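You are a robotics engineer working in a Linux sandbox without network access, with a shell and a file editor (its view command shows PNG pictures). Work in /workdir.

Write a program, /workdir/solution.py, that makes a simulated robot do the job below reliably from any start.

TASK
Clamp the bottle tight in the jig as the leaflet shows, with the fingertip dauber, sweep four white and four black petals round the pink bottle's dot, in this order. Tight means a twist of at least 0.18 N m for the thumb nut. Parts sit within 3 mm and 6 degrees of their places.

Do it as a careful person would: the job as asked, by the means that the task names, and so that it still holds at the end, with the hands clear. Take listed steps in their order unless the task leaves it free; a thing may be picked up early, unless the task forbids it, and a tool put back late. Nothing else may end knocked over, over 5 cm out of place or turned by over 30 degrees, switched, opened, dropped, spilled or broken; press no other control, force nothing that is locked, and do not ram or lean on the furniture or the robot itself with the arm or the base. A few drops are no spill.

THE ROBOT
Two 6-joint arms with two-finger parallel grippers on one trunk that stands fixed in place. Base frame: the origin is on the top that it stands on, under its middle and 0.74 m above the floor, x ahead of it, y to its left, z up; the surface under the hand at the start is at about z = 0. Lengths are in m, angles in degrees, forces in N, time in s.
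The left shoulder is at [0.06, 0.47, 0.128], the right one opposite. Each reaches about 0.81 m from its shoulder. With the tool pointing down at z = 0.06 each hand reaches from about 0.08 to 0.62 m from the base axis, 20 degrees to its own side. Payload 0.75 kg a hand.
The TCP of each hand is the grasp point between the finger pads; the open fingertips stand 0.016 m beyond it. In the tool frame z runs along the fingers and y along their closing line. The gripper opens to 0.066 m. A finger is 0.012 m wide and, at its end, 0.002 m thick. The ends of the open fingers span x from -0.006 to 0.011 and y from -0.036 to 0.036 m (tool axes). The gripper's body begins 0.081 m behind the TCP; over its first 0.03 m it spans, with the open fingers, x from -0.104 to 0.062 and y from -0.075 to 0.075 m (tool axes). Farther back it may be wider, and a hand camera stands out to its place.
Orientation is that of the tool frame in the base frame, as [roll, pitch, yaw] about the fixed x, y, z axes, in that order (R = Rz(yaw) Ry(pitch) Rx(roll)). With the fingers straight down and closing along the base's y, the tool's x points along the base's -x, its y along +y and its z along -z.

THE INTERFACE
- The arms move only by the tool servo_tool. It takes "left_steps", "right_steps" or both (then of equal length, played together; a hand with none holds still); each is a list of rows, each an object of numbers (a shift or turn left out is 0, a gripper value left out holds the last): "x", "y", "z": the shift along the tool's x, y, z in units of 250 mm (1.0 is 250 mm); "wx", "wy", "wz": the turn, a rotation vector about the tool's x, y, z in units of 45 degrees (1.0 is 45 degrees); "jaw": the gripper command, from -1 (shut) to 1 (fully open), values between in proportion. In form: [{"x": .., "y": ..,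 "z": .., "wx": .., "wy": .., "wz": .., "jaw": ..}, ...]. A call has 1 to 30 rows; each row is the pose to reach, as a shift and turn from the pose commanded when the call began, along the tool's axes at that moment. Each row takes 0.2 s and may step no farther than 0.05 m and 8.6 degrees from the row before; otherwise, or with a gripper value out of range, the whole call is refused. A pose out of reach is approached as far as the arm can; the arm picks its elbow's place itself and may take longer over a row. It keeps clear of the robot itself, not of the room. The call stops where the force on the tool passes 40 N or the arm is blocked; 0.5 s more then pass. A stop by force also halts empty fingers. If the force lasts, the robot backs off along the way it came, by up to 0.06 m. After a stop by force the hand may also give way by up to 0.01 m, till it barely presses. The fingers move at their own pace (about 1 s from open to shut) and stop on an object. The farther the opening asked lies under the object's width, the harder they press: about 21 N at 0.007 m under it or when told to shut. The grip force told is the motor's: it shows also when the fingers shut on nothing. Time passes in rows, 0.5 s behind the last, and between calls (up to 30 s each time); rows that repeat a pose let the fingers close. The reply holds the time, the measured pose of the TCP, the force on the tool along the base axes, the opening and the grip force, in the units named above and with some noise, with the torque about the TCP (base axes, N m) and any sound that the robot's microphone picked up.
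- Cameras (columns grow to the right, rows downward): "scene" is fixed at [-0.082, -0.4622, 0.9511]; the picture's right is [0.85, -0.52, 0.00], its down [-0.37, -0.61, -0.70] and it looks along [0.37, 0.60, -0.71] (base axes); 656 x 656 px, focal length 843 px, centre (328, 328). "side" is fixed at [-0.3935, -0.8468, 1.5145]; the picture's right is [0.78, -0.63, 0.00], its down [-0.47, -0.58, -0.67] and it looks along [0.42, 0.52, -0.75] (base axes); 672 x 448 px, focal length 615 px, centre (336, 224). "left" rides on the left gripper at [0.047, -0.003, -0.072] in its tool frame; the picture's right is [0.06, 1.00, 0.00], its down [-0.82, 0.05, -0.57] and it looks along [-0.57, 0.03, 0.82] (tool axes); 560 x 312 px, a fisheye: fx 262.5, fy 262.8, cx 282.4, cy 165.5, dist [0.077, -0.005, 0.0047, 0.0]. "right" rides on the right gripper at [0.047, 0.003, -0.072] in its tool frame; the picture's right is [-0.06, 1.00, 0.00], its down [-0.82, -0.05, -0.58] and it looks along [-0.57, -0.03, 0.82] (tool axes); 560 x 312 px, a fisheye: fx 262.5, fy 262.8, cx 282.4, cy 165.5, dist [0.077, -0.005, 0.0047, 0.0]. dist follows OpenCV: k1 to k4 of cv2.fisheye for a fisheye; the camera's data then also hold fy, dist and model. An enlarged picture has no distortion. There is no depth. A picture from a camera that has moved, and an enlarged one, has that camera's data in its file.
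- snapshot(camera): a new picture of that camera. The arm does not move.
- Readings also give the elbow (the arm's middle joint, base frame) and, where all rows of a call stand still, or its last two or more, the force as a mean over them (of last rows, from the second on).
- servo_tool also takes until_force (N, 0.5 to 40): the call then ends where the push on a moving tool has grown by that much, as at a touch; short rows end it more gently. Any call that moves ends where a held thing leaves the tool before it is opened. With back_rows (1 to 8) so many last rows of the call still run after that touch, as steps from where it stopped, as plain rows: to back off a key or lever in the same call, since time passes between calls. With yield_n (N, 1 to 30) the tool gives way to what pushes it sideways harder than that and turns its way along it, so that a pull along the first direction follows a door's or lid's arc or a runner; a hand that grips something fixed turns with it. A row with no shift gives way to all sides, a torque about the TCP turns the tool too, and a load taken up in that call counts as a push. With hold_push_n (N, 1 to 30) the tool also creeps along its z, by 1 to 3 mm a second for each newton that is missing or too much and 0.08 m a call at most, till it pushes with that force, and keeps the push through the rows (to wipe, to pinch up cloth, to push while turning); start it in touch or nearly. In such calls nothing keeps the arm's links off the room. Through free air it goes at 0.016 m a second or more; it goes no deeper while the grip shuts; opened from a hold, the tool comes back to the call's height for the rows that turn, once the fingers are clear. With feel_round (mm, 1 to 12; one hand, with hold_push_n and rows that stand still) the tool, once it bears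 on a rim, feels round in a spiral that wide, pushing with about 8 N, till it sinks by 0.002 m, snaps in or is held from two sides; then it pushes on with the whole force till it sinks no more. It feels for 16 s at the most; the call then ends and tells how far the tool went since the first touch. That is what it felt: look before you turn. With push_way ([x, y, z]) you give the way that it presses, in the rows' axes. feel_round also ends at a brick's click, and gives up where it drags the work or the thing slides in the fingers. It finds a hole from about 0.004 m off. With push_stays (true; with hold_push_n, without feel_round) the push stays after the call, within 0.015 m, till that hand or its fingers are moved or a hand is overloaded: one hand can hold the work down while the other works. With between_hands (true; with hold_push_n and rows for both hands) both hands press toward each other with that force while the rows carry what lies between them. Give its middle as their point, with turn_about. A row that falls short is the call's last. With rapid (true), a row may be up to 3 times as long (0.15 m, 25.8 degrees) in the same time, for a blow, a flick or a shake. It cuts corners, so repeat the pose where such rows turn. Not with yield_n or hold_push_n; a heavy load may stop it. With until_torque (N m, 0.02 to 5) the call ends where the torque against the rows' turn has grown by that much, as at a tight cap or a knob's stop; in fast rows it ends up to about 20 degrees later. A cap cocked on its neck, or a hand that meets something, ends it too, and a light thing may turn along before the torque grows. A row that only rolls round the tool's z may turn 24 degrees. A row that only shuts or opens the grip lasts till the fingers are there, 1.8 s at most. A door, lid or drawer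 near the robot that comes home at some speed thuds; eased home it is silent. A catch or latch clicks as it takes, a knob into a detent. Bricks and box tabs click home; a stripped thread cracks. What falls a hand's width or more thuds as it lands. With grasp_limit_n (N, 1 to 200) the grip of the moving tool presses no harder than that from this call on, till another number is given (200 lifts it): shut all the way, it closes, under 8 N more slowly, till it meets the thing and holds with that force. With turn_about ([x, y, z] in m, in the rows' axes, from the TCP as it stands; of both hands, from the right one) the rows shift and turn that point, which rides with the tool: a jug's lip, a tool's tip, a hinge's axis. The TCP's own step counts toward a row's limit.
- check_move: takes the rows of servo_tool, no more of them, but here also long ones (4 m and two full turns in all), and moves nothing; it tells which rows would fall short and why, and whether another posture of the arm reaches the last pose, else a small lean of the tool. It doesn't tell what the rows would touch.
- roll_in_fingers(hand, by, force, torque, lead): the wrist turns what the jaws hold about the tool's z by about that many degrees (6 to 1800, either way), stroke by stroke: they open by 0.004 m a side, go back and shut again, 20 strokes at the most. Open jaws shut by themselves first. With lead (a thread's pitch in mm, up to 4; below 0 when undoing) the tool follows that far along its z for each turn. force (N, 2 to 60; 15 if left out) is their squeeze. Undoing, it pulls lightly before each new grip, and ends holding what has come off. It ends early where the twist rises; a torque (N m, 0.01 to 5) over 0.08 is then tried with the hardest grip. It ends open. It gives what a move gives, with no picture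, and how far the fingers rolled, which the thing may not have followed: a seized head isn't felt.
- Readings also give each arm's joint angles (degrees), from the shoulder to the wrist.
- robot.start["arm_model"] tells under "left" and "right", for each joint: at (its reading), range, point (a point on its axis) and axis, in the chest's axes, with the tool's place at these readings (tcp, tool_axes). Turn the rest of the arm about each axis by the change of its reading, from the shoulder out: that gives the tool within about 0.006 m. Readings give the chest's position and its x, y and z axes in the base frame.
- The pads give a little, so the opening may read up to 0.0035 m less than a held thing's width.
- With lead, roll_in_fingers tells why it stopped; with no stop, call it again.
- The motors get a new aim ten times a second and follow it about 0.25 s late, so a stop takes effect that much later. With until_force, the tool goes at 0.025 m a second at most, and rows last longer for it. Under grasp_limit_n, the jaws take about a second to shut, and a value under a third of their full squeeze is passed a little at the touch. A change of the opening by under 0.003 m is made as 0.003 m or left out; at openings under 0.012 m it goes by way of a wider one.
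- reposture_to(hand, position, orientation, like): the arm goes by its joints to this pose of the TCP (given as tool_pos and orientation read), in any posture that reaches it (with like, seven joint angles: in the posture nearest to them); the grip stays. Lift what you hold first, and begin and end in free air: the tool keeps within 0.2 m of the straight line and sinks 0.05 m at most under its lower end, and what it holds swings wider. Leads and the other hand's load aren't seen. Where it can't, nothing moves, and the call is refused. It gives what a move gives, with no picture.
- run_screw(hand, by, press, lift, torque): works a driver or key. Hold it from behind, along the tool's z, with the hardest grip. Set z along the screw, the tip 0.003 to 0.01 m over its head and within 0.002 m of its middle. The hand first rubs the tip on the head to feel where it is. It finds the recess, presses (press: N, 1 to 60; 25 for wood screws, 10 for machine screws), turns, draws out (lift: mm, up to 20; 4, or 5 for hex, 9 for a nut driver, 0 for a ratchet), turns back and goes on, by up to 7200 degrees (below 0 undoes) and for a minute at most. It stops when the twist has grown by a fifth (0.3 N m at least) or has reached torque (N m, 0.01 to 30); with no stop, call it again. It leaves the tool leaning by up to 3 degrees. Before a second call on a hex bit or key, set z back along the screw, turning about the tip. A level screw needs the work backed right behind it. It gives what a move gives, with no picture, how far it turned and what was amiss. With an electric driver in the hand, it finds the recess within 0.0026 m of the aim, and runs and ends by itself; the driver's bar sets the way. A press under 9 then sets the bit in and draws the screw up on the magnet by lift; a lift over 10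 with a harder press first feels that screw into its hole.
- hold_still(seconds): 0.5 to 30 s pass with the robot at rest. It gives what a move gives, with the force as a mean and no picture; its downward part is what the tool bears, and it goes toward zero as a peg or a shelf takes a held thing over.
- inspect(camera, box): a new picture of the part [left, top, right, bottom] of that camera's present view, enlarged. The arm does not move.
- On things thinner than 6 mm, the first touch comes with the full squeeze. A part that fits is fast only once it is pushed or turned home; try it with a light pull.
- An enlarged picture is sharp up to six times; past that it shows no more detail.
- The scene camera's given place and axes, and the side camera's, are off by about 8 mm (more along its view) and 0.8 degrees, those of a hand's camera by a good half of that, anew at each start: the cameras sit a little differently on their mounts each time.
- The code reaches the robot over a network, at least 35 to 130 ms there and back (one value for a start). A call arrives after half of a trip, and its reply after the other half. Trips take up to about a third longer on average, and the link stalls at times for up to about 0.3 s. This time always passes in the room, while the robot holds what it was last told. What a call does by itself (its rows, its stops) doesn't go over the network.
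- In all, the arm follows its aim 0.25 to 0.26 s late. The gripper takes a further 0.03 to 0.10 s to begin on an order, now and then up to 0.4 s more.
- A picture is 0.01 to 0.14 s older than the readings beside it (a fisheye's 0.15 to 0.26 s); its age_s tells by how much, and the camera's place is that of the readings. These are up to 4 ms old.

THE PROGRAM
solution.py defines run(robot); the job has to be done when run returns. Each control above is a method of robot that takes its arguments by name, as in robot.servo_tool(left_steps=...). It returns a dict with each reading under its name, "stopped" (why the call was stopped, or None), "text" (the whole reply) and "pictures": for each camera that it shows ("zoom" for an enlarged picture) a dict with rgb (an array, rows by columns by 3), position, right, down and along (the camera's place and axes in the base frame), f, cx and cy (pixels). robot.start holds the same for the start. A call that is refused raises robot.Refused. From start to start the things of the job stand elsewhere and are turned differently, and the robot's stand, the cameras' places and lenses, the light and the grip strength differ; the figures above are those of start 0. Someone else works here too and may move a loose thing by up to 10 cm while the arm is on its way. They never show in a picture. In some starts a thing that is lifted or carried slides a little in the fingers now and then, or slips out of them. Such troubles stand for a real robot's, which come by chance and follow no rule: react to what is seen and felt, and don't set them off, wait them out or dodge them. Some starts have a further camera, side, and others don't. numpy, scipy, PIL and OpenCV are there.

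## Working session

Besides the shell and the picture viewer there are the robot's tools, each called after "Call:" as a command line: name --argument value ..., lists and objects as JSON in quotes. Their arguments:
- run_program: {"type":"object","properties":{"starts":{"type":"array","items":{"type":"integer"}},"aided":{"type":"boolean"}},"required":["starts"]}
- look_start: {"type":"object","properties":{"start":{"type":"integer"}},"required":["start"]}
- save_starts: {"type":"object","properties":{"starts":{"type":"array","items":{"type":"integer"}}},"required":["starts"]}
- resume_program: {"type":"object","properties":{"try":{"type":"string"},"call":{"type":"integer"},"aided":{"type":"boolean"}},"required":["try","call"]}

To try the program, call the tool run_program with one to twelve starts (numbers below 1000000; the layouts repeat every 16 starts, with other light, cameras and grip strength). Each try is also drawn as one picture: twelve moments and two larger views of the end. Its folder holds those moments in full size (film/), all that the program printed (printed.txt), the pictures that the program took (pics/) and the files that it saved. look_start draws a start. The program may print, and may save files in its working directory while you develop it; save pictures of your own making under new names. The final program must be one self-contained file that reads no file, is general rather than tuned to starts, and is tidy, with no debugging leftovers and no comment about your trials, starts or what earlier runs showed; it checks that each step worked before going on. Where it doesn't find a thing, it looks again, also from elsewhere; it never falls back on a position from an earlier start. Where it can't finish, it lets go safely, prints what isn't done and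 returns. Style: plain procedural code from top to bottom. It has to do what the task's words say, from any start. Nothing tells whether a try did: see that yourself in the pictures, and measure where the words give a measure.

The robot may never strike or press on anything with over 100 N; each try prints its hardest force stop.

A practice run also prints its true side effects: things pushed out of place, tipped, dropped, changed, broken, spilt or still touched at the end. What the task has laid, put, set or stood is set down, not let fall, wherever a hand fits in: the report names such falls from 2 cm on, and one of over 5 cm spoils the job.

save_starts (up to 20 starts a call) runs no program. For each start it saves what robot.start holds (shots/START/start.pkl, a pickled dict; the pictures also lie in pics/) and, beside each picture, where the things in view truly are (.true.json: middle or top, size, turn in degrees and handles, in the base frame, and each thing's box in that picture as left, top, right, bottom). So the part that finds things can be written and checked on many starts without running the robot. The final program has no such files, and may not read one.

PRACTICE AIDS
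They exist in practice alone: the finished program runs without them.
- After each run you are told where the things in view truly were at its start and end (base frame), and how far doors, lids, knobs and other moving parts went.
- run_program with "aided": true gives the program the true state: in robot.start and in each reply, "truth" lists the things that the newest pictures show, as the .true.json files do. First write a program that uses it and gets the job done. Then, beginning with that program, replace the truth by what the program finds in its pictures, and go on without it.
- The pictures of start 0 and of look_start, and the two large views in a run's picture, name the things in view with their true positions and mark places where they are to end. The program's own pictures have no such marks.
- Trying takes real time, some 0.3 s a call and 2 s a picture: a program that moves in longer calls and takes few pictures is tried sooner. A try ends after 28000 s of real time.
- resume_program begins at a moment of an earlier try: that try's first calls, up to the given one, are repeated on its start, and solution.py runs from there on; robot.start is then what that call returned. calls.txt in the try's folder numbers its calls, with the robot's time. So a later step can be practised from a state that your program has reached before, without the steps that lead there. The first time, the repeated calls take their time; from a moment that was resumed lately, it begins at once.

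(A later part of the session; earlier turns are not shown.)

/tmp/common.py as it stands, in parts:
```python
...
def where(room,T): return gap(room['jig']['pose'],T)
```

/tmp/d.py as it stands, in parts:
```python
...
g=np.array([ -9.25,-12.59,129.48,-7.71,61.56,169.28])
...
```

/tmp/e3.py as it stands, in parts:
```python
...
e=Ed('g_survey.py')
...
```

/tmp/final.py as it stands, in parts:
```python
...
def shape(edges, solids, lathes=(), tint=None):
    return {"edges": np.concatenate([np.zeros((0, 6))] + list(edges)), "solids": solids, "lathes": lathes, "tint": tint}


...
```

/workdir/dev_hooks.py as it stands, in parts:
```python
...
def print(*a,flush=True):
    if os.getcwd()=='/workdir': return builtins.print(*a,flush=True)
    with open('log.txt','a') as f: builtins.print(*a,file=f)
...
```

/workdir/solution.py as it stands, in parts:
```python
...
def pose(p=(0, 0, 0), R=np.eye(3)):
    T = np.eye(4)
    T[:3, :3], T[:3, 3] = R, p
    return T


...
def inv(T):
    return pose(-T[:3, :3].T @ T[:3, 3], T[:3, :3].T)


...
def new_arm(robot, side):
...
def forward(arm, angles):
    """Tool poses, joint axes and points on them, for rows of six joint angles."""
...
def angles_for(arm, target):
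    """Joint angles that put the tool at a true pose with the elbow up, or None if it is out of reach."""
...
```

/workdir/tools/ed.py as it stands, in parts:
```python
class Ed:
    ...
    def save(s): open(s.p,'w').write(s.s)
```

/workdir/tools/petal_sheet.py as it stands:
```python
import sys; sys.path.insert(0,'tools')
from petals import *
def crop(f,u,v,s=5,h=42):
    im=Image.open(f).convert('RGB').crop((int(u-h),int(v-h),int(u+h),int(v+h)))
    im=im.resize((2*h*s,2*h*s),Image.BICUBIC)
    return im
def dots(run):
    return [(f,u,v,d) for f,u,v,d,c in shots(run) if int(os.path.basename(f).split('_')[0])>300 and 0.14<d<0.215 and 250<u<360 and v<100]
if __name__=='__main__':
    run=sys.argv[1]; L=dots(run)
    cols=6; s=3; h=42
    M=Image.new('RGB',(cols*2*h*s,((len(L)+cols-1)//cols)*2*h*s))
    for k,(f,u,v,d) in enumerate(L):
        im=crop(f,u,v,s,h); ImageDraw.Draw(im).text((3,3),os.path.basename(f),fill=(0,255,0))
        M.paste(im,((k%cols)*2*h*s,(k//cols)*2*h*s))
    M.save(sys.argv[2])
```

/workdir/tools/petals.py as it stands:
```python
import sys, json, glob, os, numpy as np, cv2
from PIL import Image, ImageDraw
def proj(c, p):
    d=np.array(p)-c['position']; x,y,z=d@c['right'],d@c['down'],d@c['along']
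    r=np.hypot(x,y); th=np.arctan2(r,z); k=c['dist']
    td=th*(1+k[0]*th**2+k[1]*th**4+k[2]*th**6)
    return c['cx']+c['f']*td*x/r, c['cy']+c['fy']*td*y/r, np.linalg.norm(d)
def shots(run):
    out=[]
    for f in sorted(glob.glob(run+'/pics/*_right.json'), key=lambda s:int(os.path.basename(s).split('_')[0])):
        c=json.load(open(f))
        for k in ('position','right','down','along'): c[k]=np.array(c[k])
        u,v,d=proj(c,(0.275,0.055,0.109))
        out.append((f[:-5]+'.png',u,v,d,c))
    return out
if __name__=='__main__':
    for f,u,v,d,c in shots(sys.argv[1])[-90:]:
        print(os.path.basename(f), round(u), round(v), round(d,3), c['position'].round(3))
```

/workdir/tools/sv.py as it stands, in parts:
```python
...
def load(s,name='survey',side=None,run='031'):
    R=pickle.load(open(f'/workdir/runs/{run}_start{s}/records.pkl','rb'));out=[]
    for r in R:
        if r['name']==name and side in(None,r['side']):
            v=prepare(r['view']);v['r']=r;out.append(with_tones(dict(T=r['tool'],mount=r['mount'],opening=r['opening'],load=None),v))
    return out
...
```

```bash
cd /workdir && cat src/e_plan.py | head -150; cat build.sh; cat tools/strip.py
```

```text
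# ---------------------------------------------------------------- keeping clear

ROOMY = 0.02      # the distance from everything that long moves keep


def finger_solids(opening, grow):
    sections = (((8.9, -1), (0, 2), 15.5), ((20, -21), (5, 26), -39),
                ((26, -28), (6, 34), -52), ((20, -28), (8, 34), -80))
    return [solid([(x, side * (opening / 2 + y), z) for xs, ys, z in piece for x in xs for y in ys], grow)
            for side in (1, -1) for piece in (sections[:2], sections[1:])]


@cache
def hand_skin(opening):
    """Points on the fingers, the rail, the camera, the mount opposite it and the wrist, in the tool's frame."""
    body = (((-28, 26), (-75, 75), (-115, -81)), ((35, 62), (-12, 12), (-88, -64)),
            ((-104, -55), (-23, 23), (-140, -98)), ((-32, 32), (-35, 35), (-230, -115)))
    return np.concatenate([skin(finger_solids(opening, 0), 6), skin([block(*ranges) for ranges in body], 13)])


def distance_to(things, clouds):
    """For each cloud of points, its least distance from the things' solids; below zero where it reaches into one."""
    least = np.full(len(clouds), ROOMY + 0.025)
    points, owners = clouds.reshape(-1, 3), np.repeat(np.arange(len(clouds)), clouds.shape[1])
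    low, high = points.min(0), points.max(0)
    for thing in things:
        for body in thing["shape"]["solids"]:
            corners = carry(thing["pose"], body["corners"])
            start, end = corners.min(0) - least.max(), corners.max(0) + least.max()
            if (start < high).all() and (end > low).all():
                near = ((points > start) & (points < end)).all(1)
                gaps = carry(inv(thing["pose"]), points[near]) @ body["planes"][:, :3].T + body["planes"][:, 3]
                np.minimum.at(least, owners[near], gaps.max(1))
    return least


def obstacles(arm, room, *spared):
    """All that stands on the table, but for the held part and the spared ones."""
    parts = [part for part in room["parts"] if not any(part is other for other in (arm["load"], *spared))]
    return [room["jig"]] + room["racks"] + parts


def off_foot(points):
    """How far points, given from the arm's foot, are from the space that the robot keeps free round that foot."""
    radius, height = np.hypot(points[..., 0], points[..., 1]), points[..., 2]
    return np.minimum(np.maximum(radius - 0.106, height - 0.076), np.maximum(radius - 0.068, height - 0.17)).min(-1)


def clearance(arm, room, angles, things, opening, cargo=None):
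    """For rows of joint angles, how far the hand, points that it carries and the arm's links are from everything."""
    tools, axes, points = forward(arm, angles)
    true = warp(arm, angles, arm["errors"]) @ tools
    own = hand_skin(round(opening))
    hand = own if cargo is None else np.concatenate([own, cargo])
    hand = hand @ true[:, :3, :3].transpose(0, 2, 1) + true[:, None, :3, 3]
    own = own @ tools[:, :3, :3].transpose(0, 2, 1) + tools[:, None, :3, 3]
    shoulder, elbow, wrist = points[:, 1], points[:, 2], points[:, 4]
    knee = shoulder + Rotation.from_rotvec(-11.3 * DEG * axes[:, 1]).apply(elbow - shoulder)
    links = np.concatenate([np.linspace(shoulder, knee, 16, axis=1), np.linspace(elbow, wrist, 12, axis=1)], 1)
    upper_arm = np.linalg.norm(own[:, ::5, None] - links[:, None, :12:2], axis=-1).min((1, 2)) - 0.05
    foot_error = arm["errors"][10:] * MM
    return np.min([distance_to(things + room["walls"], hand), distance_to(room["walls"], links + foot_error) - 0.022,
                   hand[..., 2].min(1) + 0.007, upper_arm, off_foot(own - arm["foot"]),
                   off_foot(hand - arm["foot"] - foot_error) + 0.008], 0)


def cargo_of(arm):
    return carry(arm["grip"], arm["load"]["kind"]["skin"]) if arm["load"] else None


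def swing(arm, goal):
    """A move in which all joints turn evenly to the goal's angles."""
    fine = forward(arm, np.linspace(arm["angles"], goal, 21))[0]
    length, angle = (20 * max(np.linalg.norm(to_vector(inv(a) @ b)[part]) for a, b in zip(fine, fine[1:]))
                     for part in (slice(3), slice(3, 6)))
    shares = eased(np.r_[length, 0, 0, angle, 0, 0], 28 if length > 0.08 else 28 / 3, 8.0)
    arm["fix"] = np.zeros(6)
    follow(arm, inv(fine[0]) @ forward(arm, arm["angles"] + np.outer(shares, goal - arm["angles"]))[0])


def stations(a, b):
    """Joint angles at short intervals on an even move."""
    return np.linspace(a, b, int(np.abs(b - a)[:5].max() / 1.5 + abs(b - a)[5] / 8) + 3)


def way_out(arm, start, hub, measure):
    """Joint angles on the roomiest short way from start to the hub, found step by step on a lattice."""
    moves = np.array([move for move in product((-1, 0, 1), (-1, 0, 1), (0, 1)) if any(move)])
    least = min(measure(start)[0] - 0.0015, 0.003)
    hub = np.r_[hub[:5], start[5]]
    queue, visited = [(0.0, 0.0, (0, 0, 0), [tuple(start)])], set()
    while queue and len(visited) < 500:
        _, cost, cell, way = heappop(queue)
        if cell not in visited:
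            visited.add(cell)
            here = np.array(way[-1])
            if measure(here)[0] > ROOMY and measure(stations(here, hub)).min() > ROOMY:
                return np.array(way + [hub])
            steps = np.linalg.solve(joint_rates(arm, here), np.c_[moves * 0.012, 0 * moves].T).T * [1, 1, 1, 1, 1, 0]
            steps *= np.minimum(1, 10 / np.abs(steps).max(1, keepdims=True))
            gaps = np.minimum(measure(here + steps / 2), measure(here + steps))
            costs = cost + np.linalg.norm(moves, axis=1) * (1 + 4 * (1 - gaps / ROOMY).clip(0) ** 2)
            remaining = np.linalg.norm(forward(arm, here + steps)[0][:, :3, 3] - forward(arm, hub)[0][0, :3, 3], axis=1)
            for k in np.flatnonzero((gaps > least) & (overreach(arm, here + steps) < max(overreach(arm, here)[0], 0))):
                heappush(queue, (costs[k] + 2 * remaining[k] / 0.012, costs[k], tuple(cell + moves[k]),
                                 way + [tuple(here + steps[k])]))
    raise Failed("the %s arm finds no clear way" % arm["side"])


def find_way(arm, room, goal):
    """Joint angles to pass on a clear way to the goal: by a hub in free air, with all short cuts that are as safe."""
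    things, cargo = obstacles(arm, room), cargo_of(arm)

    def measure(angles):
        return clearance(arm, room, angles, things, arm["opening"], cargo)

    if measure(stations(arm["angles"], goal)).min() > ROOMY:
        return [goal]
    inward = unit(room["jig"]["pose"][:3, 3] - arm["foot"])
    hub = angles_for(arm, pose(arm["foot"] + 0.33 * inward + [0, 0, 0.25]) @ DOWN)
    way = np.concatenate([way_out(arm, arm["angles"], hub, measure), way_out(arm, goal, hub, measure)[::-1]])
    gaps, passed = measure(way).clip(None, ROOMY), [0]
    while passed[-1] < len(way) - 1:
        for k in range(len(way) - 1, passed[-1], -1):
            cut = stations(way[passed[-1]], way[k])
            nearest = np.linalg.norm(cut[:, None, :3] - way[passed[-1]:k + 1, :3], axis=-1).argmin(1)
            if k == passed[-1] + 1 or (measure(cut) > gaps[passed[-1] + nearest] - 0.002).all():
                passed.append(k)
                break
    debug("way with", len(passed) - 2, "vias; gaps", gaps[passed] / MM)
    return way[passed[1:]]


def travel(arm, room, target):
    """Goes to a true pose on a clear way."""
    goal = angles_for(arm, target)
    if goal is None:
        raise Failed("a pose is out of the %s arm's reach" % arm["side"])
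    for angles in find_way(arm, room, goal):
        swing(arm, angles)


def go_home(arm, room):
    for angles in find_way(arm, room, arm["home"]):
        swing(arm, angles)
#!/bin/bash
# build.sh main.py : development build
cat src/[a-y]_*.py dev_hooks.py "$@" > solution.py && python3 -m py_compile solution.py
"""Derives the tidy program from src and reports leftovers."""
import ast,glob,re,sys,builtins
text=''.join(open(f).read() for f in sorted(glob.glob('/workdir/src/[a-y]_*.py')))
out=[]
for line in text.split('\n'):
    if line.rstrip().endswith('# debug') or re.match(r'\s*(debug|keep|record|truth|mark|finish|STATE\.update)\(',line) or line.strip() in('robot = Counter(robot)','finally:'): continue
    out.append(line)
text='\n'.join(out)
open(sys.argv[1],'w').write(text)
tree=ast.parse(text)
loads={n.id for n in ast.walk(tree) if isinstance(n,ast.Name) and isinstance(n.ctx,ast.Load)}
top=set()
for n in tree.body:
    names=[n.name] if isinstance(n,ast.FunctionDef) else [a.asname or a.name for a in n.names] if isinstance(n,(ast.Import,ast.ImportFrom)) else [n.name] if isinstance(n,ast.ClassDef) else [m.id for m in ast.walk(n) if isinstance(m,ast.Name) and isinstance(m.ctx,ast.Store)]
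    for x in names:
        top.add(x)
        if x not in loads and x!='run': print('unused top',x)
for f in [n for n in tree.body if isinstance(n,ast.FunctionDef)]:
    ld={n.id for n in ast.walk(f) if isinstance(n,ast.Name) and isinstance(n.ctx,ast.Load)}
    st={n.id for n in ast.walk(f) if isinstance(n,ast.Name) and isinstance(n.ctx,ast.Store)}|{a.arg for n in ast.walk(f) if isinstance(n,ast.arguments) for a in n.args+[x for x in(n.vararg,n.kwarg) if x]}|{n.name for n in ast.walk(f) if isinstance(n,(ast.FunctionDef,ast.ExceptHandler)) and n is not f and n.name}
    for x in st-ld-{'_'}: print('unused',x,'in',f.name)
    for x in ld-st-top-set(dir(builtins)): print('undefined',x,'in',f.name)
    for x in st&top: print('shadows',x,'in',f.name)
    # defaults never overridden
    calls=[c for c in ast.walk(tree) if isinstance(c,ast.Call) and isinstance(c.func,ast.Name) and c.func.id==f.name]
    for k,a in enumerate(f.args.args):
        if k>=len(f.args.args)-len(f.args.defaults) and calls and not any(len(c.args)>k or any(isinstance(x,ast.Starred) for x in c.args) or any(w.arg==a.arg for w in c.keywords) for c in calls): print('never passed',a.arg,'of',f.name)
print(len(out),'lines; longest',max(map(len,out)),'over 130:',sum(len(l)>130 for l in out))
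```

```bash
cd /workdir && cat > /tmp/reach.py <<'EOF'
import pickle, json, sys, numpy as np, importlib.util, glob, os
spec=importlib.util.spec_from_file_location('S','/workdir/solution.py'); S=importlib.util.module_from_spec(spec); spec.loader.exec_module(S)
class R: pass
r=R(); r.start=pickle.load(open('shots/1042/start.pkl','rb'))
arm=S.new_arm(r,'right')
print(np.array(arm['model']['range'])[S.JOINTS], arm['foot'])
def cam(n):
    c=json.load(open(f'runs/081_start1042/pics/{n}_right.json'))
    return S.pose(c['position'], np.array([c['right'],c['down'],c['along']]).T)
real=S.overreach
S.overreach=lambda a,b: np.array([-1.0])
for n in (1247,1255,1264,1273,1275):
    T=cam(n)@S.inv(arm['mount'])
    from scipy.spatial.transform import Rotation
    T=S.pose(T[:3,3],Rotation.from_matrix(T[:3,:3]).as_matrix())
    a=S.angles_for(arm,T)
    pts=S.forward(arm,a)[2]
    print(n,T[:3,3].round(3),a.round(1),real(arm,a[None]).round(1),np.linalg.norm(pts[0,4]-pts[0,1]).round(3), 'tip', (T@S.inv(S.DAUBER_GRIP))[:3,3].round(3), (T@S.inv(S.DAUBER_GRIP))[:3,2].round(2))
EOF
python3 /tmp/reach.py; python3 - <<'EOF'
import json
for t in json.load(open('/workdir/shots/1042/pics/000_scene.true.json')) if True else []:
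    print(t if isinstance(t,str) else {k:v for k,v in t.items() if k!='box'})
EOF
```

```text
[[-175.  175.]
 [-104.   70.]
 [   2.  178.]
 [-175.  175.]
 [-105.  126.]
 [-175.  175.]] [ 0.06   -0.4702  0.    ]
1247 [ 0.435 -0.337  0.123] [ 15.6  -3.6 119.3  12.4  39.2 -21.6] [-55.7] 0.356 tip [ 0.436 -0.335  0.069] [ 0.03 -0.02  1.  ]
1255 [ 0.413 -0.25   0.086] [ 32.   -1.2 134.1  -2.5   1.6   1.7] [-40.9] 0.29 tip [ 0.43  -0.24   0.036] [-0.26 -0.15  0.95]
1264 [ 0.413 -0.249  0.085] [ 32.   -1.  134.1  -5.1   0.9   4.5] [-40.9] 0.29 tip [ 0.431 -0.239  0.035] [-0.26 -0.16  0.95]
1273 [ 0.413 -0.247  0.084] [ 32.3  -0.8 133.8  -4.8   1.4   4.3] [-41.2] 0.291 tip [ 0.43  -0.237  0.034] [-0.26 -0.16  0.95]
1275 [ 0.433 -0.335  0.118] [ 16.6  -3.4 119.8  10.5  38.6 -20.3] [-55.2] 0.354 tip [ 0.434 -0.333  0.065] [0.03 0.01 1.  ]
time_s
things
```

```bash
cd /workdir && grep -l "does not get along\|out of reach" runs/*/printed.txt; for f in $(grep -l "does not get along" runs/0[5-8]*/printed.txt | grep -v 081_); do echo == $f; grep -B22 "does not get along" $f | cut -c1-170 | tail -48; done | tail -150
```

```text
runs/059_start49/printed.txt
runs/081_start1025/printed.txt
runs/081_start1042/printed.txt
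runs/081_start1093/printed.txt
== runs/059_start49/printed.txt
Trouble: the dauber does not get along its petal
```

```bash
cd /workdir && python3 - <<'EOF'
import json,glob,pickle,numpy as np
seen={}
for d in sorted(glob.glob('shots/*'),key=lambda s:int(s.split('/')[1]) if s.split('/')[1].isdigit() else -1):
    n=d.split('/')[1]
    if not n.isdigit(): continue
    P={}
    for f in glob.glob(d+'/pics/*.true.json'):
        for t in json.load(open(f))['things']:
            if 'palette' in t.get('name','') or 'dauber' in t.get('name','') or 'paint' in t.get('name',''):
                P[t['name']]=t.get('middle') or t.get('top')
    try:
        s=pickle.load(open(d+'/start.pkl','rb')); foot=np.array(s['chest position'])+s['arm_model']['right']['point'][0]
    except Exception as e: foot=None
    if int(n)<132 or int(n)>1000: print(n,int(n)%16,None if foot is None else foot.round(3),P)
EOF
cat dev_hooks.py; cat tools/common.py
```

```text
0 0 [ 0.06 -0.47  0.08] {'fingertip dauber': None, 'resin palette': None}
1 1 [ 0.06 -0.47  0.08] {'fingertip dauber': None, 'resin palette': None}
2 2 [ 0.06 -0.47  0.08] {'fingertip dauber': None, 'resin palette': None}
3 3 [ 0.06 -0.47  0.08] {'fingertip dauber': None, 'resin palette': None}
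4 4 [ 0.06 -0.47  0.08] {'fingertip dauber': None, 'resin palette': None}
5 5 [ 0.06 -0.47  0.08] {'fingertip dauber': None, 'resin palette': None}
6 6 [ 0.06 -0.47  0.08] {'fingertip dauber': None, 'resin palette': None}
7 7 [ 0.06 -0.47  0.08] {'fingertip dauber': None, 'resin palette': None}
8 8 [ 0.06 -0.47  0.08] {'fingertip dauber': None, 'resin palette': None}
9 9 [ 0.06 -0.47  0.08] {'fingertip dauber': None, 'resin palette': None}
10 10 [ 0.06 -0.47  0.08] {'fingertip dauber': None, 'resin palette': None}
11 11 [ 0.06 -0.47  0.08] {'fingertip dauber': None, 'resin palette': None}
12 12 [ 0.06 -0.47  0.08] {'fingertip dauber': None, 'resin palette': None}
13 13 [ 0.06 -0.47  0.08] {'fingertip dauber': None, 'resin palette': None}
14 14 [ 0.06 -0.47  0.08] {'fingertip dauber': None, 'resin palette': None}
15 15 [ 0.06 -0.47  0.08] {'fingertip dauber': None, 'resin palette': None}
54 6 [ 0.06 -0.47  0.08] {'fingertip dauber': None, 'resin palette': None}
100 4 [ 0.06 -0.47  0.08] {'fingertip dauber': None, 'resin palette': None}
101 5 [ 0.06 -0.47  0.08] {'fingertip dauber': None, 'resin palette': None}
102 6 [ 0.06 -0.47  0.08] {'fingertip dauber': None, 'resin palette': None}
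103 7 [ 0.06 -0.47  0.08] {'fingertip dauber': None, 'resin palette': None}
104 8 [ 0.06 -0.47  0.08] {'fingertip dauber': None, 'resin palette': None}
105 9 [ 0.06 -0.47  0.08] {'fingertip dauber': None, 'resin palette': None}
106 10 [ 0.06 -0.47  0.08] {'fingertip dauber': None, 'resin palette': None}
107 11 [ 0.06 -0.47  0.08] {'fingertip dauber': None, 'resin palette': None}
108 12 [ 0.06 -0.47  0.08] {'fingertip dauber': None, 'resin palette': None}
109 13 [ 0.06 -0.47  0.08] {'fingertip dauber': None, 'resin palette': None}
110 14 [ 0.06 -0.47  0.08] {'fingertip dauber': None, 'resin palette': None}
111 15 [ 0.06 -0.47  0.08] {'fingertip dauber': None, 'resin palette': None}
112 0 [ 0.06 -0.47  0.08] {'fingertip dauber': None, 'resin palette': None}
113 1 [ 0.06 -0.47  0.08] {'fingertip dauber': None, 'resin palette': None}
114 2 [ 0.06 -0.47  0.08] {'fingertip dauber': None, 'resin palette': None}
115 3 [ 0.06 -0.47  0.08] {'fingertip dauber': None, 'resin palette': None}
116 4 [ 0.06 -0.47  0.08] {'fingertip dauber': None, 'resin palette': None}
117 5 [ 0.06 -0.47  0.08] {'fingertip dauber': None, 'resin palette': None}
118 6 [ 0.06 -0.47  0.08] {'fingertip dauber': None, 'resin palette': None}
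119 7 [ 0.06 -0.47  0.08] {'fingertip dauber': None, 'resin palette': None}
120 8 [ 0.06 -0.47  0.08] {'fingertip dauber': None, 'resin palette': None}
121 9 [ 0.06 -0.47  0.08] {'fingertip dauber': None, 'resin palette': None}
122 10 [ 0.06 -0.47  0.08] {'fingertip dauber': None, 'resin palette': None}
123 11 [ 0.06 -0.47  0.08] {'fingertip dauber': None, 'resin palette': None}
124 12 [ 0.06 -0.47  0.08] {'fingertip dauber': None, 'resin palette': None}
125 13 [ 0.06 -0.47  0.08] {'fingertip dauber': None, 'resin palette': None}
126 14 [ 0.06 -0.47  0.08] {'fingertip dauber': None, 'resin palette': None}
127 15 [ 0.06 -0.47  0.08] {'fingertip dauber': None, 'resin palette': None}
128 0 [ 0.06 -0.47  0.08] {'fingertip dauber': None, 'resin palette': None}
129 1 [ 0.06 -0.47  0.08] {'fingertip dauber': None, 'resin palette': None}
130 2 [ 0.06 -0.47  0.08] {'fingertip dauber': None, 'resin palette': None}
131 3 [ 0.06 -0.47  0.08] {'fingertip dauber': None, 'resin palette': None}
1042 2 [ 0.06 -0.47  0.08] {'fingertip dauber': None, 'resin palette': None}

import pickle
np.set_printoptions(precision=2,suppress=True,linewidth=200)
TRACE=[];RECORDS=[];KEPT=[0]
import builtins,os
def print(*a,flush=True):
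    if os.getcwd()=='/workdir': return builtins.print(*a,flush=True)
    with open('log.txt','a') as f: builtins.print(*a,file=f)
def debug(*a): print(*a)
def show(v): return np.r_[v[:3]/MM,v[3:]/DEG]
def gap(A,B): return show(to_vector(inv(A)@B))
def draw(view,camera,things,blockers=(),scale=2,col=(255,0,0)):
    im=cv2.resize(view['rgb'],None,fx=scale,fy=scale,interpolation=cv2.INTER_CUBIC)
    for t in things:
        e=visible_edges(view,camera,t,list(things)+list(blockers))
        if not len(e): continue
        px,n=traces(view,inv(camera)@t['pose'],e)
        o,s=nearest_steps(view,px,n,2,t["shape"].get("tint"))
        for p,oo,ss in zip((px+0.5)*scale-0.5,o,s):
            cv2.circle(im,(int(round(p[0]*16)),int(round(p[1]*16))),12,(0,255,0) if abs(oo)<1.2 and ss>0.055 else col,-1,cv2.LINE_AA,4)
    return im
def keep(name,view,camera,things,blockers=()):
    KEPT[0]+=1
    cv2.imwrite('k%03d_%s.jpg'%(KEPT[0],name),draw(view,camera,things,blockers,2 if view.get('model')=='fisheye' else 1)[...,::-1])
    print('   [k%03d]'%KEPT[0])
def record(name,arm,view,**more):
    RECORDS.append(dict(name=name,side=arm['side'],view={k:x for k,x in view.items() if k not in("image","tones","open","blockers")},tool=hand_pose(arm),mount=arm['mount'],angles=arm['angles'],read=arm['read'],opening=arm['opening'],errors=arm['errors'],**more))
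def dump():
    pickle.dump(RECORDS,open('records.pkl','wb'));np.savetxt('trace.txt',np.array(TRACE),'%.2f')
class Counter:
    def __init__(s,r): s.r=r; s.n=0; s.start=r.start; s.Refused=r.Refused
    def __getattr__(s,k):
        f=getattr(s.r,k)
        def g(**kw):
            s.n+=1; return f(**kw)
        return g
def save_state(name,robot,**state):
    def strip(o):
        return {k:(None if k in('robot','reply') else v) for k,v in o.items()} if isinstance(o,dict) and 'robot' in o else o
    pickle.dump({'n':robot.n,**{k:strip(v) for k,v in state.items()}},open('state_%s.pkl'%name,'wb'))
    print('STATE',name,'after call',robot.n,flush=True)
def load_state(path,robot):
    st=pickle.load(open(path,'rb'));kinds={k['name']:k for k in(SADDLE,STOP,REST,BOTTLE,BAR,NUT,HOLDER,HANDLE)}
    robot.n=st.get('n',273)
    for v in st.values():
        if isinstance(v,dict) and 'robot' in v: v['robot']=robot;note(v,robot.hold_still(seconds=0.5))
    for p in st['room']['parts']:
        p['kind']=kinds.get(p['kind']['name'],p['kind']);p['shape']=p['kind']['shape']
    return st
def refresh(room):
    room['jig']['shape']=jig_shape()
    for f in room['fixtures']+room['walls']: f['shape'].setdefault('tint',None)
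STATE={}
def mark(step,arguments,attempt):
    robot=STATE['robot'];k=STATE['k']=STATE.get('k',0)+1
    name=step.__name__+''.join(' '+(a['name'] if isinstance(a,dict) and 'name' in a else str(a) if isinstance(a,(str,int,float)) or (isinstance(a,tuple) and not isinstance(a[0],tuple)) else '') for a in arguments)
    print('=====',k,name,'attempt',attempt,'call',robot.n,'t',max(STATE[s]['reply']['t'] for s in('left','right')))
    def strip(o): return {k:(None if k in('robot','reply') else v) for k,v in o.items()}
    pickle.dump({'n':robot.n,'left':strip(STATE['left']),'right':strip(STATE['right']),'room':STATE['room']},open('state_%02d.pkl'%k,'wb'))
def finish(robot):
    print('===== END call',robot.n,'t',max(STATE[s]['reply']['t'] for s in('left','right')));dump()
def resume(robot,path):
    robot=Counter(robot);st=pickle.load(open(path,'rb'))
    kinds={(k['name'],len(k['skin'])):k for k in(SADDLE,STOP,REST,BOTTLE,BAR,NUT,HOLDER,HANDLE,DAUBER)}
    robot.n=st['n']
    for s in('left','right'): st[s]['robot']=robot
    reply=robot.hold_still(seconds=0.5)
    for s in('left','right'): note(st[s],reply)
    for p in st['room']['parts']:
        p['kind']=kinds.get((p['kind']['name'],len(p['kind']['skin'])),NUT);p['shape']=p['kind']['shape']
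    for t in [st['room']['jig']]: t.setdefault('doubt',np.zeros((6,6)))
    STATE.update(robot=robot,left=st['left'],right=st['right'],room=st['room'])
    return robot,st['left'],st['right'],st['room']

NAMES={'bottle saddle':SADDLE,'end stop':STOP,'neck rest':REST,'clamp bar':BAR,'thumb nut':NUT,'pink bottle':BOTTLE}
TRUE_JIG=shift(0.275,0.11)
def truth_room(robot,room):
    F=room['jig']['pose']@inv(TRUE_JIG)
    room['parts']=[]
    for t in robot.start['truth']:
        if t['name'] in NAMES:
            k=NAMES[t['name']]
            T=shift(t['centre'][0],t['centre'][1],t['foot_top_z'][0])@turn('z',t['yaw']+90) if k is not BOTTLE else shift(*t['centre'])@turn('z',-90)
            room['parts'].append({**placed(k['shape'],F@T),'kind':k})
    room['fixtures']=[room['jig'],placed(rack_shape(),F@shift(0.43,0.41))]
    room['walls']=[placed(shape([],[block((-600,900),(622,900),(-10,900)),block((-600,900),(575,900),(250,900)),solid([(x,y,z) for x,z in((530,0),(610,270),(900,0),(900,270)) for y in(-600,340)]),solid([(x,y,z) for x,z in((580,0),(630,270),(900,0),(900,270)) for y in(340,700)])]),F)]
def survey_views(arm,room):
    for bearing,radius,lean in((-2,0.27,25),(-22,0.27,25),(-42,0.27,25),(-62,0.27,25),(-82,0.27,25),(-50,0.42,10),(-28,0.42,10),(-5,0.40,10)):
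        T=pose(arm['foot']+arm['errors'][10:]*MM)@turn('z',bearing)@shift(radius,0,0.25)@turn('y',lean)@DOWN
        travel(arm,room,T); record('survey',arm,snapshot(arm))
def where(room,T): return gap(room['jig']['pose'],T)
def truth(robot,name,camera='side'):
    if 'truth' not in robot.start: return
    p=robot.snapshot(camera=camera if camera in robot.start['pictures'] else 'scene');print('   TRUTH',[(t['centre'],t['yaw'],t['tilt']) for t in p['truth'] if name in t['name'] and (name!='nut' or t['centre'][2]>.02)])
```

```bash
cd /workdir && python3 - <<'EOF'
import json,glob,pickle,numpy as np
for n in list(range(16))+[1042]:
    P={}
    for f in glob.glob(f'shots/{n}/pics/*.true.json'):
        for t in json.load(open(f))['things']:
            if 'palette' in t.get('name','') or 'dauber' in t.get('name',''):
                P[t['name'][:8]]=(t['centre'],t.get('yaw'))
    print(n,P)
EOF
grep -l "does not get along\|out of reach" runs/*/log.txt; for f in $(grep -l "does not get along" runs/0[5-8]*/log.txt); do echo == $f; grep -B20 "does not get along" $f | cut -c1-170 | tail -44; done | tail -140
```

```text
0 {'fingerti': ([0.432, -0.125, 0.05], -90.0), 'resin pa': ([0.445, -0.273, 0.008], 82.0)}
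1 {'fingerti': ([0.432, -0.125, 0.05], -90.0), 'resin pa': ([0.461, -0.279, 0.008], 85.0)}
2 {'fingerti': ([0.432, -0.125, 0.05], -90.0), 'resin pa': ([0.442, -0.254, 0.008], 99.0)}
3 {'fingerti': ([0.432, -0.125, 0.05], -90.0), 'resin pa': ([0.42, -0.23, 0.008], 93.0)}
4 {'fingerti': ([0.432, -0.125, 0.05], -90.0), 'resin pa': ([0.426, -0.295, 0.008], 81.0)}
5 {'fingerti': ([0.432, -0.125, 0.05], -90.0), 'resin pa': ([0.442, -0.235, 0.008], 77.0)}
6 {'fingerti': ([0.432, -0.125, 0.05], -90.0), 'resin pa': ([0.456, -0.229, 0.008], 98.0)}
7 {'fingerti': ([0.432, -0.125, 0.05], -90.0), 'resin pa': ([0.462, -0.232, 0.008], 90.0)}
8 {'fingerti': ([0.432, -0.125, 0.05], -90.0), 'resin pa': ([0.429, -0.293, 0.008], 75.0)}
9 {'fingerti': ([0.432, -0.125, 0.05], -90.0), 'resin pa': ([0.437, -0.267, 0.008], 56.0)}
10 {'fingerti': ([0.432, -0.125, 0.05], -90.0), 'resin pa': ([0.433, -0.262, 0.008], 104.0)}
11 {'fingerti': ([0.432, -0.125, 0.05], -90.0), 'resin pa': ([0.447, -0.266, 0.008], 112.0)}
12 {'fingerti': ([0.432, -0.125, 0.05], -90.0), 'resin pa': ([0.424, -0.28, 0.008], 89.0)}
13 {'fingerti': ([0.432, -0.125, 0.05], -90.0), 'resin pa': ([0.417, -0.27, 0.008], 94.0)}
14 {'fingerti': ([0.432, -0.125, 0.05], -90.0), 'resin pa': ([0.425, -0.259, 0.008], 97.0)}
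15 {'fingerti': ([0.432, -0.125, 0.05], -90.0), 'resin pa': ([0.451, -0.26, 0.008], 92.0)}
1042 {'fingerti': ([0.432, -0.125, 0.05], -90.0), 'resin pa': ([0.442, -0.254, 0.008], 99.0)}
runs/042_start3/log.txt
runs/060_start39/log.txt
runs/074_start116/log.txt
== runs/060_start39/log.txt
load match 0.95 of 128 [ 0.   -0.    0.01  0.   -0.01 -0.  ]
   [k082]
jig match 0.94 of 79 [-0.01  0.08 -0.08 -0.08  0.02 -0.1 ]
leads [-7.26 -7.1  -7.51 -7.28 -7.89]
   down [-0.74  0.98  1.64] [ 0.74 -0.97 -0.05]
   down [-1.49  0.31 -0.58] [ 1.5  -0.3   0.22]
   down [-1.39  0.82 -0.76] [ 1.41 -0.81 -1.82]
   down [-2.32  2.54 -0.82] [ 2.34 -2.52 -3.93]
  r 17.6 a 87 h -0.1 extra [0.28 1.15 0.  ] lead [ 1.73 10.98 -1.42]
  r 16.8 a 92 h -0.2 extra [0.33 1.85 0.  ] lead [ 1.25 12.94 -1.78]
  r 16.7 a 93 h -0.3 extra [0.75 2.73 0.  ] lead [ 2.3  13.47 -1.79]
  r 16.6 a 98 h -0.1 extra [0.82 3.4  0.  ] lead [ 1.84 13.82 -2.11]
  r 16.2 a 103 h 0.1 extra [0.87 3.94 0.  ] lead [ 1.83 14.31 -2.4 ]
  r 16.0 a 108 h -0.0 extra [0.92 4.4  0.  ] lead [ 1.87 14.42 -2.38]
  r 16.1 a 111 h -0.1 extra [1.12 5.12 0.  ] lead [ 2.28 15.48 -2.11]
  r 16.2 a 118 h -0.1 extra [0.92 5.49 0.  ] lead [ 1.44 15.58 -2.31]
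  r 16.3 a 118 h -0.2 extra [1.08 6.46 0.  ] lead [ 2.01 17.54 -1.78]
  r 16.3 a 120 h -0.1 extra [1.14 7.35 0.  ] lead [ 1.9  18.35 -1.92]
  r 16.4 a 120 h -0.2 extra [1.23 8.33 0.  ] lead [ 2.01 19.45 -1.8 ]
  r 15.9 a 122 h -0.2 extra [1.4  9.11 0.  ] lead [ 2.28 19.92 -1.93]
Trouble the dauber does not get along its petal
== runs/074_start116/log.txt
   [k158]
load match 0.94 of 135 [-0.   -0.    0.01  0.   -0.   -0.  ] dauber tinge 1.00
   [k159]
jig match 0.88 of 89 [ 0.02  0.13 -0.08 -0.08 -0.06  0.01]
tip 0.084199026 -0.20884657
allowance [ 0.63  1.29 -0.  ]
leads [ -9.28 -10.56 -10.63 -11.72 -10.11]
   down [ 0.05  0.15 -0.72] [-0.05 -0.14  1.26]
   down [ 0.57  0.64 -0.56] [-0.57 -0.63 -2.17]
   down [ 0.84  2.05 -0.57] [-0.84 -2.04 -4.01]
  r 13.9 a 187 h -0.7 extra [ 1.01 -0.87  0.  ] lead [ 3.66 -6.1  -2.61]
  r 14.7 a 182 h -0.8 extra [ 1.41 -1.15  0.  ] lead [ 3.14 -5.69 -2.64]
  r 14.9 a 179 h -0.9 extra [ 1.73 -1.61  0.  ] lead [ 3.17 -7.13 -2.54]
  r 15.2 a 176 h -1.1 extra [ 1.94 -2.23  0.  ] lead [ 3.11 -8.04 -2.47]
  r 15.0 a 174 h -0.8 extra [ 2.29 -3.05  0.  ] lead [ 3.58 -9.22 -2.94]
  r 15.0 a 174 h -0.8 extra [ 2.65 -3.94  0.  ] lead [  3.98 -10.05  -2.93]
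  r 15.5 a 171 h -0.9 extra [ 2.75 -4.67  0.  ] lead [  3.69 -10.52  -2.76]
  r 15.8 a 166 h -0.8 extra [ 2.6  -5.01  0.  ] lead [  3.03 -10.31  -2.71]
  r 15.6 a 165 h -0.9 extra [ 2.6  -5.94  0.  ] lead [  3.12 -11.85  -2.84]
  r 18.0 a 134 h -2.0 extra [ 2.02 -3.01  0.  ] lead [ 1.72 -3.07 -0.37]
Trouble: the dauber does not get along its petal
```

```bash
cd /workdir && cat > tools/petal_end.py <<'EOF'
import sys; sys.path.insert(0,'tools')
from petal_sheet import *
def darkest(f,u,v):
    im=cv2.imread(f).astype(float); g=im.mean(2); pink=(im[...,2]-im[...,1])+(im[...,0]-im[...,1])
    d=cv2.GaussianBlur(g,(0,0),16)-cv2.GaussianBlur(g,(0,0),5)
    yy,xx=np.mgrid[:g.shape[0],:g.shape[1]]
    green=cv2.dilate(np.uint8((im[...,1]>im[...,2]*1.15)),np.ones((25,25)))
    ok=(np.hypot(xx-u,yy-v)<45)&(cv2.GaussianBlur(pink,(0,0),14)>12)&(green==0)
    k=np.argmax(np.where(ok,d,-99)); return xx.flat[k],yy.flat[k]
runs=sys.argv[2:]
s=3;h=46;rows=[]
for run in runs:
    L=dots(run); f,u,v,d=L[0]; x,y=darkest(f,u,v); du,dv=x-u,y-v
    # the last view before black shows is the ninth from the end without retries; take views by position
    after=[e for e in L if e[3]<0.192]
    rows.append((run,[L[0],L[-9],L[-1]],du,dv,len(L)))
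M=Image.new('RGB',(6*2*h*s,((len(rows)+1)//2)*2*h*s))
for k,(run,E,du,dv,n) in enumerate(rows):
    for j,(f,u,v,d) in enumerate(E):
        im=crop(f,u+du,v+dv,s,h); ImageDraw.Draw(im).text((3,3),'%s %s n=%d'%(run.split('start')[1],os.path.basename(f)[:-10],n),fill=(0,255,0))
        M.paste(im,(((k%2)*3+j)*2*h*s,(k//2)*2*h*s))
M.save(sys.argv[1])
EOF
python3 tools/petal_end.py /tmp/v/ends.png runs/081_start*; python3 tools/petal_sheet.py runs/081_start1025 /tmp/v/p1025.png
```

```text
(no output)
```

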